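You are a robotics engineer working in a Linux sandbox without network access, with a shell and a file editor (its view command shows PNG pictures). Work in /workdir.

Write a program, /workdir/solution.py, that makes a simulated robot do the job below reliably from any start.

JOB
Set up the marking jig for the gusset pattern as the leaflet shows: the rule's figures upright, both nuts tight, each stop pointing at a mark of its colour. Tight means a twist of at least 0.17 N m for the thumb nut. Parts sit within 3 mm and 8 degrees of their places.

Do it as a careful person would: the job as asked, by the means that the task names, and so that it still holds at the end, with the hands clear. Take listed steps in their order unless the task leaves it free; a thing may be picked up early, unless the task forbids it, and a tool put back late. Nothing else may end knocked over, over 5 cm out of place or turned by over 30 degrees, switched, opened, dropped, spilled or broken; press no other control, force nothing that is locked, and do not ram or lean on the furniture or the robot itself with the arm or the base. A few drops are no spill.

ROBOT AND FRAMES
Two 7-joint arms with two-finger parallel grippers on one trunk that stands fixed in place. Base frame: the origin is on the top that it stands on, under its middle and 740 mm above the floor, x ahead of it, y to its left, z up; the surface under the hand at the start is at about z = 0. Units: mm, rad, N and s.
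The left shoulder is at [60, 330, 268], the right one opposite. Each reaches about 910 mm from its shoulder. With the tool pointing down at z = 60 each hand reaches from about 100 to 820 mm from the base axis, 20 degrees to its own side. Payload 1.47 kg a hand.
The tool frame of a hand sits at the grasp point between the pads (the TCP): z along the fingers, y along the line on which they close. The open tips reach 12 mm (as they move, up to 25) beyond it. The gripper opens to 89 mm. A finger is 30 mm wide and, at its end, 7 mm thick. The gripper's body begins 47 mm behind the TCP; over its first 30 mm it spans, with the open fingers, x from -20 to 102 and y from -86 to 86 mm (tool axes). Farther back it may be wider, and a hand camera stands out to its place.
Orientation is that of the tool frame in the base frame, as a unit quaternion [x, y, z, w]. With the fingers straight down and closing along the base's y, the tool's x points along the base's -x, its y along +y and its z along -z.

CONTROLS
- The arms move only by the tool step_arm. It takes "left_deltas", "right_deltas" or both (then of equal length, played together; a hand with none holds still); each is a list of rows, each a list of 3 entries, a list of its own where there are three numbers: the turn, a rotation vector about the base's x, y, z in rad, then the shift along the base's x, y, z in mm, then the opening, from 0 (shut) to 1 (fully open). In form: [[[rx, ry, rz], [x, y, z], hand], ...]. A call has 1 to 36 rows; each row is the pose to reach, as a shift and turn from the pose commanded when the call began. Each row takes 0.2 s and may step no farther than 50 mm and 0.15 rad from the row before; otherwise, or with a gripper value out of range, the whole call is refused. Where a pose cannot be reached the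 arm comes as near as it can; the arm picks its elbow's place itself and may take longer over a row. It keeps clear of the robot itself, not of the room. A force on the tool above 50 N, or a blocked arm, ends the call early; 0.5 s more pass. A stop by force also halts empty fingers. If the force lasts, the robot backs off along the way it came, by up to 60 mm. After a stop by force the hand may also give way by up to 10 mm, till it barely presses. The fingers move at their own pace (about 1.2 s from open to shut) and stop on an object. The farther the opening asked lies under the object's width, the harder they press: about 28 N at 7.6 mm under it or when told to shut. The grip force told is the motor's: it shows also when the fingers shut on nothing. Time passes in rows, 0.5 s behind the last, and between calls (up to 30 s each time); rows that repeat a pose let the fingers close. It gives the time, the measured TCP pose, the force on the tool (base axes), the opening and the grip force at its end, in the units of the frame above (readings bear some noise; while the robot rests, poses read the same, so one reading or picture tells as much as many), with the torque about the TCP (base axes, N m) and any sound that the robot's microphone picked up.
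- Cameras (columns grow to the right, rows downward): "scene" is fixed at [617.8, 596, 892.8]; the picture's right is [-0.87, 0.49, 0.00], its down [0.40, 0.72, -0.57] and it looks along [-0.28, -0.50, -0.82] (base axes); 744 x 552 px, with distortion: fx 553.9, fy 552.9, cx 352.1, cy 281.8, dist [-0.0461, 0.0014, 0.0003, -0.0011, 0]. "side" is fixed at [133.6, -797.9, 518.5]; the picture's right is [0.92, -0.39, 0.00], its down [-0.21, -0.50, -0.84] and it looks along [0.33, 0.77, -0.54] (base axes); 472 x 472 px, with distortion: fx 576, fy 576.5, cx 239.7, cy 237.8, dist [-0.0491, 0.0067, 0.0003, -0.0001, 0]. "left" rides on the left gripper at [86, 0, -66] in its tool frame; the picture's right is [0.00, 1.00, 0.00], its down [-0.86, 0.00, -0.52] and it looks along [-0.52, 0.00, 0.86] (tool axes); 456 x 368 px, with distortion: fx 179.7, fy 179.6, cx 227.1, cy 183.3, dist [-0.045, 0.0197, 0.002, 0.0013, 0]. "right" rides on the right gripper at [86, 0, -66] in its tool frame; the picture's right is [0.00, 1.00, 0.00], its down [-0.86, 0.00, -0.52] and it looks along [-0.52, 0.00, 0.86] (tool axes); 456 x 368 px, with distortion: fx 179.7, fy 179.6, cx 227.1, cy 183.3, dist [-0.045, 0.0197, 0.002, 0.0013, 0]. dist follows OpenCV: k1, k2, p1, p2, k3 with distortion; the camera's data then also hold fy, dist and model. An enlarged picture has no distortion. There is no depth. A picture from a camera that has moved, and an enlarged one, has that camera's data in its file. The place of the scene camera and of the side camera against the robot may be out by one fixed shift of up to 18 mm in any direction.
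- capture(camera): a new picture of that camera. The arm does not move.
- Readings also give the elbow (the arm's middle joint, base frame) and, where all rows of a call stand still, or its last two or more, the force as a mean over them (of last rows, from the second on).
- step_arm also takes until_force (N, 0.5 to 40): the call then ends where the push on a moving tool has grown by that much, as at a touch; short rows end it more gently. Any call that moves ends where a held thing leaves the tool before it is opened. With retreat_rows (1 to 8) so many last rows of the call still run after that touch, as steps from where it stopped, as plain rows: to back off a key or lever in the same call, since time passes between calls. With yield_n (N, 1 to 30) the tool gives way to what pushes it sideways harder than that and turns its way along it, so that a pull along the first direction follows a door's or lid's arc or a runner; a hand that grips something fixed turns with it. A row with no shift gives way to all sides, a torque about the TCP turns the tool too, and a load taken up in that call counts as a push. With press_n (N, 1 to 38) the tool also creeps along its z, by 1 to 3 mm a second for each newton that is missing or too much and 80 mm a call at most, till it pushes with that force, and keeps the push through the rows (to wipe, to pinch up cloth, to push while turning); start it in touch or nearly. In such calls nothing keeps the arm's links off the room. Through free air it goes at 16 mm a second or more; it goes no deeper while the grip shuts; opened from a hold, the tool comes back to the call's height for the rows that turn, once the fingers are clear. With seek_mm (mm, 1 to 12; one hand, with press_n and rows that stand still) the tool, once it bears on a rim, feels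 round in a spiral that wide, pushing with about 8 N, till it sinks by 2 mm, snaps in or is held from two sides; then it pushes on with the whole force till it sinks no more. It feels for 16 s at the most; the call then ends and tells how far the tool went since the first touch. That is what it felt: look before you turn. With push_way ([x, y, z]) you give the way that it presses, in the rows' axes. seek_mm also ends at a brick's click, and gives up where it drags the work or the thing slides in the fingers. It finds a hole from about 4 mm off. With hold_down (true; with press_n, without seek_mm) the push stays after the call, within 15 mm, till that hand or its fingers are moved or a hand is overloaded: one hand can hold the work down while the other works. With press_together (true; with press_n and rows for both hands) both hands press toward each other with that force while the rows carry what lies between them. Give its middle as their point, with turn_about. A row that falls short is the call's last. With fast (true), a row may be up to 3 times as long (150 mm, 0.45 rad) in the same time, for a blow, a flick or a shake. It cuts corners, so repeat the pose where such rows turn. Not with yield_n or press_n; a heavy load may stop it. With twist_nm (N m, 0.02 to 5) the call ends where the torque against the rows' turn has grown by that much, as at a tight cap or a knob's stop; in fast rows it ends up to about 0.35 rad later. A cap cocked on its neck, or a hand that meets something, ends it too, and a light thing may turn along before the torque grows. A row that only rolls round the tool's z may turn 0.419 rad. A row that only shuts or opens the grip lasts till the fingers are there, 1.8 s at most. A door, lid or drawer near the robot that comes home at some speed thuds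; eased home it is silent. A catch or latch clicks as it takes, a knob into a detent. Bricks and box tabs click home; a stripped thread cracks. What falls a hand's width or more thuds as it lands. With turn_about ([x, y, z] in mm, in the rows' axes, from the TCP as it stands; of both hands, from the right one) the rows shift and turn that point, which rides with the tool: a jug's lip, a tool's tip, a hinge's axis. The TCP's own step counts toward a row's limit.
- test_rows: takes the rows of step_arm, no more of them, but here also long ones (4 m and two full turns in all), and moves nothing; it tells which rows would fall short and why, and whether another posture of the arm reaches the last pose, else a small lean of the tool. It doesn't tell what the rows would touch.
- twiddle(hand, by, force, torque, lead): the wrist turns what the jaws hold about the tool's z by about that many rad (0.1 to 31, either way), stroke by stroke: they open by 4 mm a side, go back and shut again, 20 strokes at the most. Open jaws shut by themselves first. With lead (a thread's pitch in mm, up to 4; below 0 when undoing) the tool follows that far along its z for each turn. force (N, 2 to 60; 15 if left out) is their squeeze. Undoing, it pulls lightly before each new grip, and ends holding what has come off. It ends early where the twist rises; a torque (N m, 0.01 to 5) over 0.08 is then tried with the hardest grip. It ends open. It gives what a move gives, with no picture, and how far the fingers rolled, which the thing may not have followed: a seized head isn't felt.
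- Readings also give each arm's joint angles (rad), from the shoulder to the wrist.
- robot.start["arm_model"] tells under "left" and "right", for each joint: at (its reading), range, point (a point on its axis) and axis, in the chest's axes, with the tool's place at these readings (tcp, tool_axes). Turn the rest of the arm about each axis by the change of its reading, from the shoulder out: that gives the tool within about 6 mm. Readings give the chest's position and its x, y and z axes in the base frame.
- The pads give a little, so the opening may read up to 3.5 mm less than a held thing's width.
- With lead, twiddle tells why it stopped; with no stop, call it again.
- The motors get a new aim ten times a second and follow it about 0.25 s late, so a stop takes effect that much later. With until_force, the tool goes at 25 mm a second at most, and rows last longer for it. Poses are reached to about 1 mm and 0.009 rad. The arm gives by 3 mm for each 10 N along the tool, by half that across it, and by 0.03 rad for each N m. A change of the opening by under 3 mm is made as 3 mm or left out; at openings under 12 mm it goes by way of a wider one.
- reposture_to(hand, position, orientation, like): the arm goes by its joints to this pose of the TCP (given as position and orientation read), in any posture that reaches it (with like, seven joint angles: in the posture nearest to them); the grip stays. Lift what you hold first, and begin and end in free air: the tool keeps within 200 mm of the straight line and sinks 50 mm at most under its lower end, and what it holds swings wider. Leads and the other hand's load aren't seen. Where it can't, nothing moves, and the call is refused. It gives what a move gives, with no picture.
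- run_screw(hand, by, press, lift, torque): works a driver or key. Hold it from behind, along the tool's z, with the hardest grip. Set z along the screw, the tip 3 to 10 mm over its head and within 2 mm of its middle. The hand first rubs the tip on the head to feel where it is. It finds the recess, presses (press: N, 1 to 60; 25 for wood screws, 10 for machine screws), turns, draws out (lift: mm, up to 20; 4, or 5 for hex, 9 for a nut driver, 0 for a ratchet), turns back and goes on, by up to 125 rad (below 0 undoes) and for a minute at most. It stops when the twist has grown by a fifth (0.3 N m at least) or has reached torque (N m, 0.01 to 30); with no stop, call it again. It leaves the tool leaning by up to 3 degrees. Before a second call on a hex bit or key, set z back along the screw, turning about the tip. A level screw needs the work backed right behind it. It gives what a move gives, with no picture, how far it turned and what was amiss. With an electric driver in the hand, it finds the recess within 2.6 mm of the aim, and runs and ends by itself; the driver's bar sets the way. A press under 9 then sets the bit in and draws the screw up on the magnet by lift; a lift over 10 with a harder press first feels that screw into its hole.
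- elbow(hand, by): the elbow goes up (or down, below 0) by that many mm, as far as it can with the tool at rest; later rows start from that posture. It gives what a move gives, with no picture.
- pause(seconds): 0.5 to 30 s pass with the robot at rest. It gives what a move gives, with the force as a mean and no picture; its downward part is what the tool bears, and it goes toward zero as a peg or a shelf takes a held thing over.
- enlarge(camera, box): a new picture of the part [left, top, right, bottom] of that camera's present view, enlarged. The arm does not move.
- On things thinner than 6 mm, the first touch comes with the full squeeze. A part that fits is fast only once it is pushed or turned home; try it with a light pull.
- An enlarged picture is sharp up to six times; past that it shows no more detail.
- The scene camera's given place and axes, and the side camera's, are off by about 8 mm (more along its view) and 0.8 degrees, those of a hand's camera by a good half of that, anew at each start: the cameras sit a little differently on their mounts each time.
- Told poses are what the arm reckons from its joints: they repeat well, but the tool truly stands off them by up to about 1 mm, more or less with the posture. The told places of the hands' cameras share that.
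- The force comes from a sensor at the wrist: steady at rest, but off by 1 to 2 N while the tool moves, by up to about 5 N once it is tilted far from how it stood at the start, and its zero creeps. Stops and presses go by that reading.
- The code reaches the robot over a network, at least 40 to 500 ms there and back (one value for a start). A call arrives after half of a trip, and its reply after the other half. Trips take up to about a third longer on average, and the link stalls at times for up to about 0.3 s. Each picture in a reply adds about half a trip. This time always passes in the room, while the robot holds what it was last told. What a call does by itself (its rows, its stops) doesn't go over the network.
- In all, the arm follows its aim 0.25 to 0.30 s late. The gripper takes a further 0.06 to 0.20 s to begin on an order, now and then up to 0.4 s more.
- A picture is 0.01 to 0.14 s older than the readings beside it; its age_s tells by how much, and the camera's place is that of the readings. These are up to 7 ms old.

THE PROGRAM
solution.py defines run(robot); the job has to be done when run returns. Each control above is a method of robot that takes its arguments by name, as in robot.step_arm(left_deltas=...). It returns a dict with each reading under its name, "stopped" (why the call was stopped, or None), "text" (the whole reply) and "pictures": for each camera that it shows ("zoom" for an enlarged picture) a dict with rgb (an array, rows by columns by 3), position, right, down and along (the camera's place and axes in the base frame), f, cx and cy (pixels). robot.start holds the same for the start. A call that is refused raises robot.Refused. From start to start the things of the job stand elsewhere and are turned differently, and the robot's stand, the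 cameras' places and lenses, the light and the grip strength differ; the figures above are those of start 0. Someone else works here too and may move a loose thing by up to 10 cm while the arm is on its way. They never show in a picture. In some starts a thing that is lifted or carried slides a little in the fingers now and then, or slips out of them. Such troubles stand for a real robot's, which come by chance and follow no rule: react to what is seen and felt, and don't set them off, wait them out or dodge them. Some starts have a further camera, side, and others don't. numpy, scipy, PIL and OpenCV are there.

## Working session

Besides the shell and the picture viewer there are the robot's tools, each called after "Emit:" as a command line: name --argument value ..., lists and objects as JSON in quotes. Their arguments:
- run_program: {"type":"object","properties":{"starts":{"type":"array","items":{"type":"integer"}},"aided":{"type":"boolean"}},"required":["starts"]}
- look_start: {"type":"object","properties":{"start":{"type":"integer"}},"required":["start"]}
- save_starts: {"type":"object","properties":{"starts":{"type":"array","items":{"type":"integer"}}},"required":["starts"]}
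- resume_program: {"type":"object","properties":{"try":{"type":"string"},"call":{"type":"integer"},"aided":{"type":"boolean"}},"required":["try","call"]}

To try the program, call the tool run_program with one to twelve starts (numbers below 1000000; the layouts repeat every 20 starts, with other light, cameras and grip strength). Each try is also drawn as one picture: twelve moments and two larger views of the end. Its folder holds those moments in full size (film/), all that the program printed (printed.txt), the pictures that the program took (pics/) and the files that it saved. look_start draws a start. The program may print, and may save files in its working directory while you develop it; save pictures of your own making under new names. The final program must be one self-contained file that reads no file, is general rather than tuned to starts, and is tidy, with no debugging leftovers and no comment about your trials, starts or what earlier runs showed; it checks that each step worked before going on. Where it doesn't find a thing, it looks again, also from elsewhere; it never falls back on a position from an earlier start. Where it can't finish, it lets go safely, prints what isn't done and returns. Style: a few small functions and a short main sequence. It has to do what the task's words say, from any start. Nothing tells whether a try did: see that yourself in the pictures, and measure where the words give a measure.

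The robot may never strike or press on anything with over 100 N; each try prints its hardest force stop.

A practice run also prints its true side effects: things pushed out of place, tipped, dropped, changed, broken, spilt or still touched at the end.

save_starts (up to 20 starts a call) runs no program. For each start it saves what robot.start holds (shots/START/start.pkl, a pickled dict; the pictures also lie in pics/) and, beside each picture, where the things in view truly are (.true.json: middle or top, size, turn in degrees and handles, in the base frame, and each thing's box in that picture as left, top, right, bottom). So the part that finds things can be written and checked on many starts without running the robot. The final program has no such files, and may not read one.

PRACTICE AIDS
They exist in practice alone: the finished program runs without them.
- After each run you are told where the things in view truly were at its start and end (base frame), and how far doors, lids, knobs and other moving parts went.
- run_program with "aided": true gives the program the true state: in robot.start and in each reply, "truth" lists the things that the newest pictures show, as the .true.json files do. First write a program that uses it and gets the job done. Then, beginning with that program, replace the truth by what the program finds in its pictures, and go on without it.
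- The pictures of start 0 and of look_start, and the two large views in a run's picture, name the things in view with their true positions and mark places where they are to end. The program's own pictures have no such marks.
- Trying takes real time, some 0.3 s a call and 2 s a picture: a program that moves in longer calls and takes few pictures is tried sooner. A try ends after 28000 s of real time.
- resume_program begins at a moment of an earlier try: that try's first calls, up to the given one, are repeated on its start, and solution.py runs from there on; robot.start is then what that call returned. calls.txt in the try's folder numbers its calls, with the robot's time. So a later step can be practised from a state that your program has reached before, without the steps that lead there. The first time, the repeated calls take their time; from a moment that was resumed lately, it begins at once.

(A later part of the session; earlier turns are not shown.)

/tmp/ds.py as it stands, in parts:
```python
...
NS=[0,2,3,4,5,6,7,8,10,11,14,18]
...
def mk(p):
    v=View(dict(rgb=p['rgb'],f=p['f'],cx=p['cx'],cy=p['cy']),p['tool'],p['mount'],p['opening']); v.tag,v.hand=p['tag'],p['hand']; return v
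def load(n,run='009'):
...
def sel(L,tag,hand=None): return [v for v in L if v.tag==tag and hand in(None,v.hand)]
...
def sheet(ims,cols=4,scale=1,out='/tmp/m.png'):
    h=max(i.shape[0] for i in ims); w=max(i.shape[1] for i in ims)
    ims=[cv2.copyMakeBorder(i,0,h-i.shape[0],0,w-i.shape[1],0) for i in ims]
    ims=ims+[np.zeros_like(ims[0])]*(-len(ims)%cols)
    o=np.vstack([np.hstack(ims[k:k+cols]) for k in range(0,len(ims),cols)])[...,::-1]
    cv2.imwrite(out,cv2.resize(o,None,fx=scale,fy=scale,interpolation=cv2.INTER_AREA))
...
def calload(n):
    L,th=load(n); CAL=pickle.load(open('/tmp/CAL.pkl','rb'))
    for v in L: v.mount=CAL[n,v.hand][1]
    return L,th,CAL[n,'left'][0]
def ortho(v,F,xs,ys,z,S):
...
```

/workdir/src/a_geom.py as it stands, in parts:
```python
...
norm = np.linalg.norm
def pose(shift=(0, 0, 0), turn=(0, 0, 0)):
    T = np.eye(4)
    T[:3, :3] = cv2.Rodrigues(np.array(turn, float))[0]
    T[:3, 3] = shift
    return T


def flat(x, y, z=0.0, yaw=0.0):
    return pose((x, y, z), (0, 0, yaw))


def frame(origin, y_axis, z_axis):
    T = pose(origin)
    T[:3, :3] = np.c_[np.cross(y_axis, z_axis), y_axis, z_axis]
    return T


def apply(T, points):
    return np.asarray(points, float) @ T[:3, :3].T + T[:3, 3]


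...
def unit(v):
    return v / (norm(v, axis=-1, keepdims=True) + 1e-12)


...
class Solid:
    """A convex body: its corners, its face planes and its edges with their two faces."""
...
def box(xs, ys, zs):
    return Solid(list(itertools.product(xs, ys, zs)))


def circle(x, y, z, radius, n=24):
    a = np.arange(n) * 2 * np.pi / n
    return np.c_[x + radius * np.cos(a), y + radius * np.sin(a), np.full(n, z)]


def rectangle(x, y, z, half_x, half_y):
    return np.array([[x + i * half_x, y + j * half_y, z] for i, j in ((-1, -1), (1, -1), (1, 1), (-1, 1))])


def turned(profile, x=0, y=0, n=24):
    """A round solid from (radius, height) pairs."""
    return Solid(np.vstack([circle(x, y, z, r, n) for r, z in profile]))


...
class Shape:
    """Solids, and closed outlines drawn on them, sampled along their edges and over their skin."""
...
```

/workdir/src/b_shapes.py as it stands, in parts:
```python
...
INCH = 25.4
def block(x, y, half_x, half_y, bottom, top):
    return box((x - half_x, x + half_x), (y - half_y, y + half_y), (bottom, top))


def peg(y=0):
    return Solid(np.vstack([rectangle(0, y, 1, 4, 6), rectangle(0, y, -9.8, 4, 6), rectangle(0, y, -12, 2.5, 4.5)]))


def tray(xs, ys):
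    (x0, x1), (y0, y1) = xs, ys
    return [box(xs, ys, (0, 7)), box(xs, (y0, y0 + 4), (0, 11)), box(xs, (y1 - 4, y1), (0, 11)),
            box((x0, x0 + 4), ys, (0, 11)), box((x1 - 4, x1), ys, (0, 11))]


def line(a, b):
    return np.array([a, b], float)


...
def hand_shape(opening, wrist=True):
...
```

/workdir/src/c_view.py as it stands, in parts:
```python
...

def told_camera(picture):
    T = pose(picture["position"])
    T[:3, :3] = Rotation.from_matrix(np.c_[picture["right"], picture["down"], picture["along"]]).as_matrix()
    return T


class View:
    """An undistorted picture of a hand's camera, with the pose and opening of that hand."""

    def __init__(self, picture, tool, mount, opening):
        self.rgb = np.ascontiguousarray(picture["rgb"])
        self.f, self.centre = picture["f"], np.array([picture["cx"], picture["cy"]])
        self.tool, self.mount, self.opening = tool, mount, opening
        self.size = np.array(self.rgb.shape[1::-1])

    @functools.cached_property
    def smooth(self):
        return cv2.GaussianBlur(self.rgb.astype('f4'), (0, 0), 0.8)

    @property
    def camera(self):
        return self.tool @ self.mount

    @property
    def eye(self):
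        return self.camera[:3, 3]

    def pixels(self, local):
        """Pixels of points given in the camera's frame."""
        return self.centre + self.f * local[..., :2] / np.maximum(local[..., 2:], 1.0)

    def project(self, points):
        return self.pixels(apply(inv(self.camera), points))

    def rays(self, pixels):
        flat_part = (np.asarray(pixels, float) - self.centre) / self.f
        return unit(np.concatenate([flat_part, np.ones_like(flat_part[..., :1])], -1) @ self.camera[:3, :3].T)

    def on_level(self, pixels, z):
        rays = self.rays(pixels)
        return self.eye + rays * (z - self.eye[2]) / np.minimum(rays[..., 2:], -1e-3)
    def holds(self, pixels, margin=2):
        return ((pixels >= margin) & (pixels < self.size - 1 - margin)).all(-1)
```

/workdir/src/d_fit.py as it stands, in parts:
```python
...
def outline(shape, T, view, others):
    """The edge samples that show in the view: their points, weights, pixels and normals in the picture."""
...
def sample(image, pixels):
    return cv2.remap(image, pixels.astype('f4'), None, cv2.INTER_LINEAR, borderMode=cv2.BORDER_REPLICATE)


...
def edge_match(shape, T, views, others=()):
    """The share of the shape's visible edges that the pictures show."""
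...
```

View /tmp/m.png

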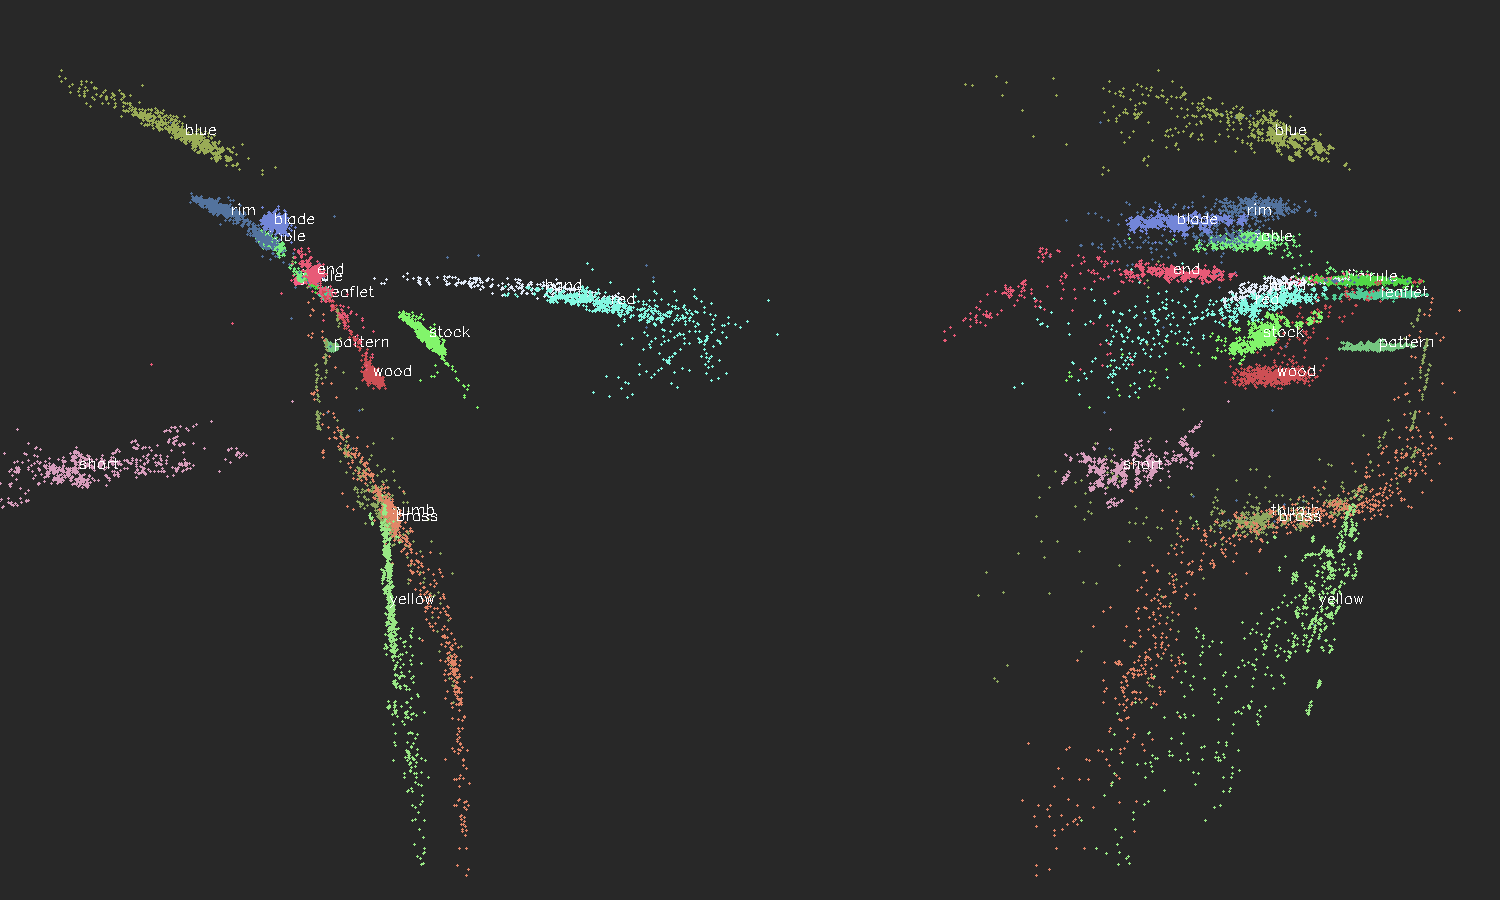

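```bash
cd /workdir
cat >> src/b_shapes.py <<'E'
LEFT_TRAY = Shape(tray() + [block(-110, -79, 14, 14, 7, 31), block(-20, -79, 29.7, 12.8, 7, 21)]
                  + [block(x, y, 4.8, 20, 7, 21) for x in (-100, 100) for y in (-19, 59)]
                  + [turned(((r, 7), (r, top)), x, -79, 8) for x in (70, 130) for r, top in ((7, 13), (2.6, 23))],
                  [rectangle(x, -79, 21, 6.4, 4.4) for x in (-35, -5)], spacing=3)
RIGHT_TRAY = Shape(tray() + [block(37.5, 25, 14.7, 62.5, 7, 21), block(113.7, 0, 14.7, 87.5, 7, 21)],
                   [rectangle(x, y, 21, 6.4, 4.4) for x in (37.5, 113.7) for y in (-75, -25, 25, 75)][1:], spacing=3)
LEAFLET = Shape([Solid([(x, y, z) for y in (-210, 210) for x, z in ((0, 5), (154, 270), (157, 268), (3, 0))])], spacing=5)


@dataclass(eq=False)
class Kind:
    """A loose part: its shape, its colour and the colours of its trim, and the turns about z that leave it the same."""
    name: str
    shape: Shape
    colour: str
    trim: tuple = ()
    likeness: int = 1

    @functools.cached_property
    def turns(self):
        return [flat(0, 0, 0, 2 * np.pi * k / self.likeness) for k in range(self.likeness)]


RULE = Kind("rule", Shape(
    [block(0, 0, 180, 15, 0, 3)],
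    [circle(x, 0, 3, 3.6) for x in (-168, 168)] + [line((x, -14, 3), (x, 14, 3)) for x in (-160, -152.4)]
    + [line((INCH * k, y, 3), (INCH * k, y + 5, 3)) for k in range(-5, 6) for y in (-10, 9.5)]), "white", ("plate", "red"))
PATTERN = Kind("pattern", Shape(
    [block(0, 0, 152.4, 29, 0, 2)],
    [circle(-142, 0, 2, 3.1), circle(142, -12, 2, 3.1), circle(-85, -4, 2, 23.2, 48), circle(108, -4, 2, 23.2, 48),
     line((0, -27, 2), (0, 18, 2))]), "cream", ("red", "gold", "blue"))
NUT = Kind("nut", Shape([turned(((11.3, 4.4), (12, 5.1), (12, 13.3), (11.3, 14))), turned(((7, 0), (7, 5)))],
                        [circle(0, 0, 14, 3.5)], downward=[circle(0, 0, 0, 3.5)]), "gold", ("cream", "white"), 24)
FENCE = Kind("fence", Shape([block(0, 0, 10.8, 27.8, 0.2, 17.8), peg(-15), peg(15)]), "dark", ("plate", "white"), 2)
STOP = Shape([block(0, 0, 7.8, 9.8, 0.2, 19.8), peg(),
              Solid([(x, y, z) for z in (4.5, 9) for x, y in ((-5.7, -9.6), (5.7, -9.6), (0, -18.8))])])
STOPS = [Kind(f"{name} stop", STOP, colour) for name, colour in (("red", "red"), ("yellow", "gold"), ("blue", "blue"))]
SQUARE = Kind("try square", Shape([box((-35, 38), (12.3, 25.5), (1, 19)), box((-38, 38), (11, 27), (0, 1.8)),
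                                   box((-38, -22), (-27, 12), (0, 1.8))]), "brown", ("table", "dark", "gold"))
WEIGHT = Kind("weight", Shape([turned(((20.8, 0), (20.8, 14), (7, 18))), turned(((6.5, 17), (6.5, 27))),
                               turned(((8, 26), (9.8, 28), (9.8, 34), (8, 36)))]), "gold", ("cream", "white"), 24)
PENCIL = Kind("pencil", Shape([turned(((3.9, 0), (3.9, 92), (0.3, 108)), n=12)]), "green", ("wood", "dark"), 24)
E
python3 - <<'E'
p='/workdir/src/b_shapes.py'; s=open(p).read()
a=s.index('def tray('); b=s.index('def line(')
s=s[:a]+'''def tray():
    return ([block(0, 0, 159.5, 109.5, 0, 7)] + [block(0, y, 159.5, 2, 0, 11) for y in (-107.5, 107.5)]
            + [block(x, 0, 2, 109.5, 0, 11) for x in (-157.5, 157.5)])


'''+s[b:]
open(p,'w').write(s)
p='/workdir/src/c_view.py'; s=open(p).read()
s=s.replace('''def told_camera''','''# Materials in light and shade, against the jig's grey: log(red / green), log(blue / green), log(brightness).
COLOURS = {
    "table": [(-0.10, 0.12, -0.35), (-0.11, 0.14, -0.8), (-0.22, 0.21, -0.4), (-0.2, 0.2, -1.1)],
    "plate": [(0, 0, 0.1), (0, 0, -0.25)],
    "white": [(0.04, 0, 0.25), (0.08, -0.05, 0.3), (0.06, -0.03, -0.1)],
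    "cream": [(0.1, -0.2, 0.25), (0.11, -0.2, -0.05)],
    "wood": [(0.22, -0.29, -0.25), (0.27, -0.35, -0.8), (0.32, -0.42, -1.3), (0.2, -0.26, 0.1), (0.12, -0.14, -0.5)],
    "dark": [(0.05, 0.02, -0.75), (0.07, 0, -1.3)],
    "brown": [(0.39, -0.17, -0.3), (0.52, -0.25, -1.0)],
    "red": [(0.8, -0.05, -0.3), (1.15, -0.15, -0.9)],
    "gold": [(0.26, -0.72, -0.2), (0.29, -1.1, -0.2), (0.42, -1.0, -0.9), (0.13, -0.5, 0.35)],
    "blue": [(-0.3, 0.41, -0.2), (-0.5, 0.52, -0.9)],
    "green": [(-0.6, -0.55, -1.0), (-0.25, -0.4, -0.6)],
}
NAMES = np.array([name for name, shades in COLOURS.items() for _ in shades])
SHADES = np.array([shade for shades in COLOURS.values() for shade in shades], 'f4') * np.float32((1, 1, 0.22))
TABLE_GREY = (0.60, 0.67, 0.76)


def told_camera''')
s=s.replace('''tool, mount, opening):
        self.rgb''','''tool, mount, opening, grey):
        self.rgb''').replace('''self.tool, self.mount, self.opening = tool, mount, opening''','''self.tool, self.mount, self.opening, self.grey = tool, mount, opening, grey''')
s=s.replace('''    @property
    def camera(self):''','''    @functools.cached_property
    def shades(self):
        """For each pixel, the nearest of the known shades."""
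        light = np.log(self.smooth / np.float32(self.grey) + 0.04)
        tint = np.dstack([light[..., 0] - light[..., 1], light[..., 2] - light[..., 1], 0.22 * light.mean(2)])
        return (2 * tint @ SHADES.T - (SHADES ** 2).sum(1)).argmax(2).astype('u1')

    def coloured(self, *names):
        return np.isin(NAMES, names).astype('f4')[self.shades]

    def silhouette(self, solids, T):
        mask = np.zeros(self.size[::-1], 'u1')
        for solid in solids:
            fill(mask, self.project(apply(T, solid.corners)))
        return mask

    @property
    def camera(self):''')
s=s.replace('''class View:''','''def fill(mask, pixels):
    cv2.fillConvexPoly(mask, cv2.convexHull((pixels.clip(-9000, 9000) * 16).astype('i4')), 1, shift=4)


class View:''')
open(p,'w').write(s)
p='/tmp/ds.py'; s=open(p).read()
s=s.replace("p['opening']);","p['opening'],p.get('grey'));")
s=s.replace("    return L,th,CAL[n,'left'][0]","""    for h in('left','right'):
        g=grey_of(sel(L,'survey',h))
        for v in L:
            if v.hand==h: v.grey=g
    return L,th,CAL[n,'left'][0]""")
open(p,'w').write(s)
E
cat > src/d_search.py <<'E'


# ---------------------------------------------------------------- finding things by their colours

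CELL = 2.0
PLAN = np.dstack(np.meshgrid(np.arange(60, 760, CELL), np.arange(-860, 860, CELL), 20.0, indexing="ij"))


def grey_of(views):
    """What the jig's grey looks like to this camera, told from the bench top, the bluest large surface."""
    bench = PLAN[50:230:3, 200:660:3].reshape(-1, 3)
    seen = np.vstack([sample(v.smooth, v.project(bench)[None])[0][v.holds(v.project(bench))] for v in views])
    blueness = seen[:, 2] / (seen[:, 0] + 1)
    return np.median(seen[blueness > np.percentile(blueness, 70)], 0) / TABLE_GREY


def plan_of(views, masked=()):
    """The colour names on the bench from above, each place taken from the view that sees it most steeply."""
    shades, best = np.full(PLAN.shape[:2], len(NAMES)), np.full(PLAN.shape[:2], np.inf)
    for view in views:
        blind = view.silhouette(hand_shape(round(view.opening), False).solids[:6], view.tool)
        for thing in masked:
            blind |= view.silhouette(thing.shape.solids, thing.pose)
        pixels = view.project(PLAN)
        slant = norm(PLAN[..., :2] - view.eye[:2], axis=2) / view.eye[2]
        better = view.holds(pixels) & (slant < best)
        column, row = pixels[better].round().astype(int).T
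        better[better] = clear = cv2.dilate(blind, np.ones((7, 7), 'u1'))[row, column] == 0
        shades[better], best[better] = view.shades[row[clear], column[clear]], slant[better]
    return np.append(NAMES, "")[shades]


def find_rectangle(share, half_x, half_y, yaws=np.radians(np.arange(0, 180, 2.5))):
    """The flat pose of the rectangle that covers most of the share and has least of it just outside."""
    share = cv2.resize(share.astype('f4'), None, fx=0.5, fy=0.5, interpolation=cv2.INTER_AREA)
    middle = round((np.hypot(half_x, half_y) + 20) / (2 * CELL))
    found = []
    for yaw in yaws:
        inner, outer = np.zeros((2, 2 * middle + 1, 2 * middle + 1), 'f4')
        for mask, margin in ((inner, 0), (outer, 14)):
            corners = apply(flat(0, 0, 0, yaw), rectangle(0, 0, 0, half_x + margin, half_y + margin))
            fill(mask, corners[:, 1::-1] / (2 * CELL) + middle)
        score = cv2.filter2D(share, -1, inner / inner.sum() - 0.6 * (outer - inner) / (outer - inner).sum(),
                             borderType=cv2.BORDER_CONSTANT)
        found.append((score.max(), *PLAN[::2, ::2].reshape(-1, 3)[score.argmax(), :2], yaw))
    _, x, y, yaw = max(found)
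    return flat(x + CELL / 2, y + CELL / 2, 0, yaw)


def find_blobs(share, width, least, count):
    """Up to so many places on the plan where a patch of this width is filled by the share."""
    size = round(width / CELL) | 1
    filled = cv2.GaussianBlur(cv2.blur(share.astype('f4'), (size, size)), (0, 0), 1.5)
    places = []
    while len(places) < count and filled.max() > least:
        places.append(PLAN.reshape(-1, 3)[filled.argmax()])
        filled[norm(PLAN - places[-1], axis=2) < 1.4 * width + 4] = 0
    return places


def match(kind, T, views, others=()):
    """How well the pictures bear out a pose, from 0 to 1: by the edges, and by the colour on each side of them."""
    inside, outside = [[0.0]], [[0.0]]
    for view in views:
        points, _, pixels, normals = outline(kind.shape, T, view, others)
        if len(points):
            step = normals * max(2, 1.3 * view.f / norm(apply(T, points).mean(0) - view.eye))
            probes = np.vstack([pixels + step, pixels - step])[None]
            within = sample(view.silhouette(kind.shape.solids, T), probes)[0] > 0
            own, trim = sample(view.coloured(kind.colour), probes)[0], sample(view.coloured(*kind.trim), probes)[0]
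            inside.append((own + 0.7 * trim)[within])
            outside.append(own[~within])
    colour = np.concatenate(inside).mean() * (1 - np.concatenate(outside).mean())
    return np.sqrt(colour * edge_match(kind.shape, T, views, others))


@functools.cache
def attitudes(kind):
    """Rotations that cover all distinct ways in which the kind can lie."""
    ups = [unit(np.array(u)) for u in itertools.product((-1, 0, 1), repeat=3) if any(u)]
    ups += [unit(np.array(u)) for s in itertools.product((-1, 1), (-0.41, 0.41)) for u in itertools.permutations((*s, 0))]
    if kind.likeness > 2:
        ups = [(np.sin(a), 0, np.cos(a)) for a in np.radians(np.arange(0, 181, 15))]
    found = {}
    for up, yaw in itertools.product(ups, np.radians(np.arange(0, 360, 15))):
        R = flat(0, 0, 0, yaw) @ standing_on(up)
        found.setdefault(tuple((bearing(kind, R).round(3) + 0.0).ravel()), R)
    return list(found.values())


def standing_on(up):
    """The shortest turn that brings this direction of a part to the vertical."""
    return pose(turn=Rotation.align_vectors([Z], [up])[0].as_rotvec())


def bearing(kind, T):
    """The part's axes as far as its likeness lets them be told."""
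    x = T[:3, 0]
    return np.r_[T[:3, 2], x if kind.likeness == 1 else np.outer(x, x).ravel() * 0.7 * (kind.likeness == 2)]


def guesses(kind, place, views, count):
    """The poses near the place whose silhouettes cover the kind's colour best."""
    shape = kind.shape
    cell = min(shape.radius / 15, 2.2)
    half, wander = int(shape.radius / cell) + 2, max(20, 0.8 * shape.radius)
    across = np.arange(-wander, wander, 1.7 * cell)
    centres = np.array(list(itertools.product(place[0] + across, place[1] + across, np.arange(4, 30 + wander, 1.7 * cell))))
    sides = []
    for view in views:
        ray = unit(place - view.eye)
        axes = frame(place, unit(np.cross(ray, X)), ray)[:3, :2].T
        spots = ((centres - place) @ axes.T / cell).round().astype(int)
        span = abs(spots).max()
        steps = cell * np.arange(-span - half, span + half + 1)
        pixels = view.project(place + np.dstack(np.meshgrid(steps, steps)) @ axes)
        signed = sample(2 * view.coloured(kind.colour) + view.coloured(*kind.trim) - 1, pixels) * view.holds(pixels)
        sides.append((axes, signed.astype('f4'), (spots[:, 1] + span) * (2 * span + 1) + spots[:, 0] + span))
    scored = []
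    for R in attitudes(kind):
        total = 0
        for axes, signed, spots in sides:
            mask = np.zeros((2 * half + 1, 2 * half + 1), 'f4')
            for solid in shape.solids:
                fill(mask, (solid.corners - shape.centre) @ R[:3, :3].T @ axes.T / cell + half)
            total = total + cv2.matchTemplate(signed, mask, cv2.TM_CCORR).ravel()[spots]
        scored.append((total.max(), pose(centres[total.argmax()]) @ R @ pose(-shape.centre)))
    best = []
    for _, T in sorted(scored, key=lambda entry: -entry[0]):
        if len(best) < count and all(norm(bearing(kind, T) - bearing(kind, B)) > 0.5 for B in best):
            best.append(T)
    return best


def locate(kind, place, views, others, count=12):
    """The best pose for a part of this kind near the place, and its match."""
    poses = [fit(kind.shape, T, views, (3, 3, 3, 12, 12, 12), others, reaches=(3, 2, 1.5, 1, 1, 0.7))
             for T in guesses(kind, place, views, count)]
    return max(((match(kind, T, views, others), T) for T in poses), key=lambda entry: entry[0])
E
cat > /tmp/t7.py <<'E'
exec(open('/tmp/ds.py').read())
PAL=dict(table=(40,60,90),plate=(150,160,160),white=(255,255,255),cream=(240,230,170),wood=(150,110,60),dark=(0,0,0),brown=(140,40,140),red=(255,0,0),gold=(255,220,0),blue=(0,120,255),green=(0,200,0))
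PAL['']=(90,90,90)
def paint(names):
    im=np.zeros(names.shape+(3,),'u1')
    for k,c in PAL.items(): im[names==k]=c
    return im
if __name__=='__main__':
  ims=[]
  for n in NS:
    L,th,J=calload(n); t=time.time(); P=plan_of(sel(L,'survey')); ims.append(paint(P)[::-1,::-1].copy())
    print(n,sel(L,'survey','left')[0].grey.round(),sel(L,'survey','right')[0].grey.round(),end='; ')
  print(time.time()-t); sheet(ims,3,.72)
E
python3 /tmp/t7.py
```

```text
0 [120. 129. 139.] [114. 119. 127.]; 2 [144. 154. 165.] [119. 134. 147.]; 3 [121. 134. 149.] [123. 131. 144.]; 4 [115. 121. 127.] [109. 116. 123.]; 5 [159. 159. 161.] [157. 165. 168.]; 6 [142. 154. 161.] [161. 174. 181.]; 7 [140. 149. 150.] [115. 127. 131.]; 8 [120. 134. 145.] [115. 131. 142.]; 10 [139. 159. 178.] [126. 141. 160.]; 11 [117. 126. 124.] [108. 121. 126.]; 14 [124. 139. 157.] [120. 141. 154.]; 18 [125. 139. 153.] [110. 124. 141.]; 0.338897705078125
```

View /tmp/m.png

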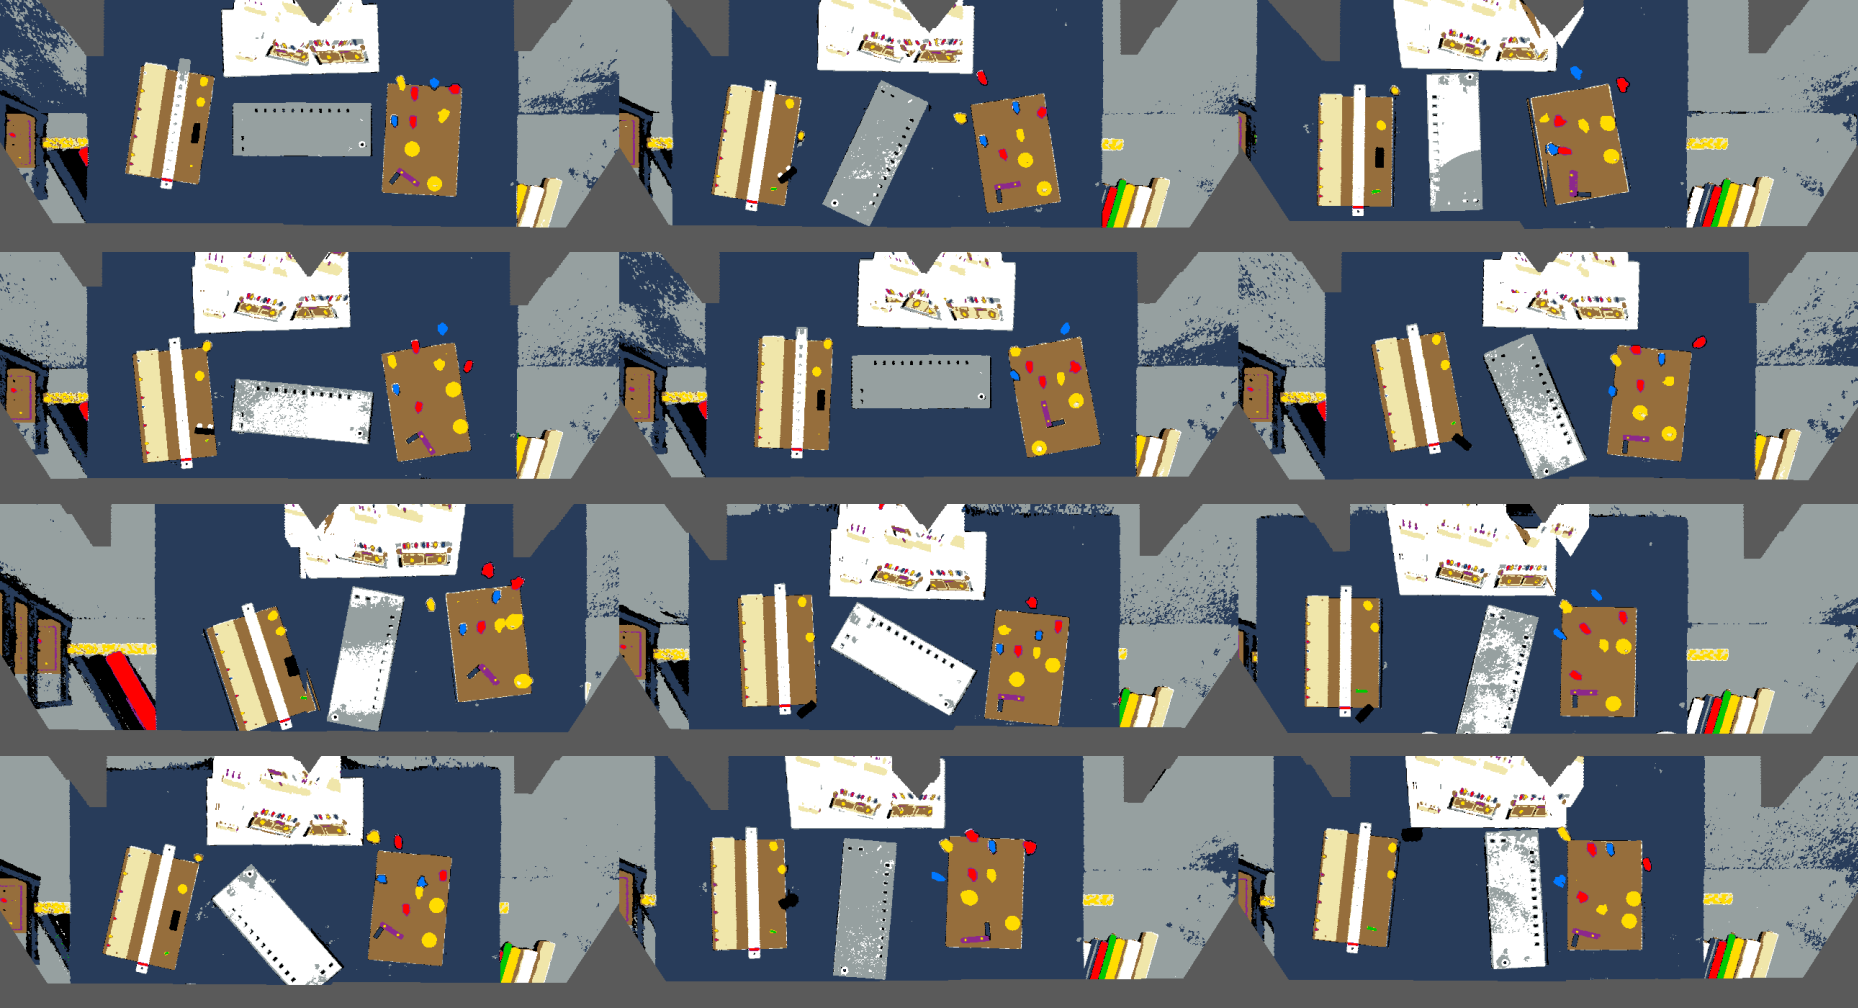

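```bash
cd /workdir; wc -l src/*; ls
```

```text
  151 src/a_geom.py
   93 src/b_shapes.py
   88 src/c_view.py
  112 src/d_fit.py
  139 src/d_search.py
  148 src/e_arm.py
  731 total
dev_tail.py
devlib.py
mont.py
pics
runs
shots
show.py
solution.py
src
start0
```

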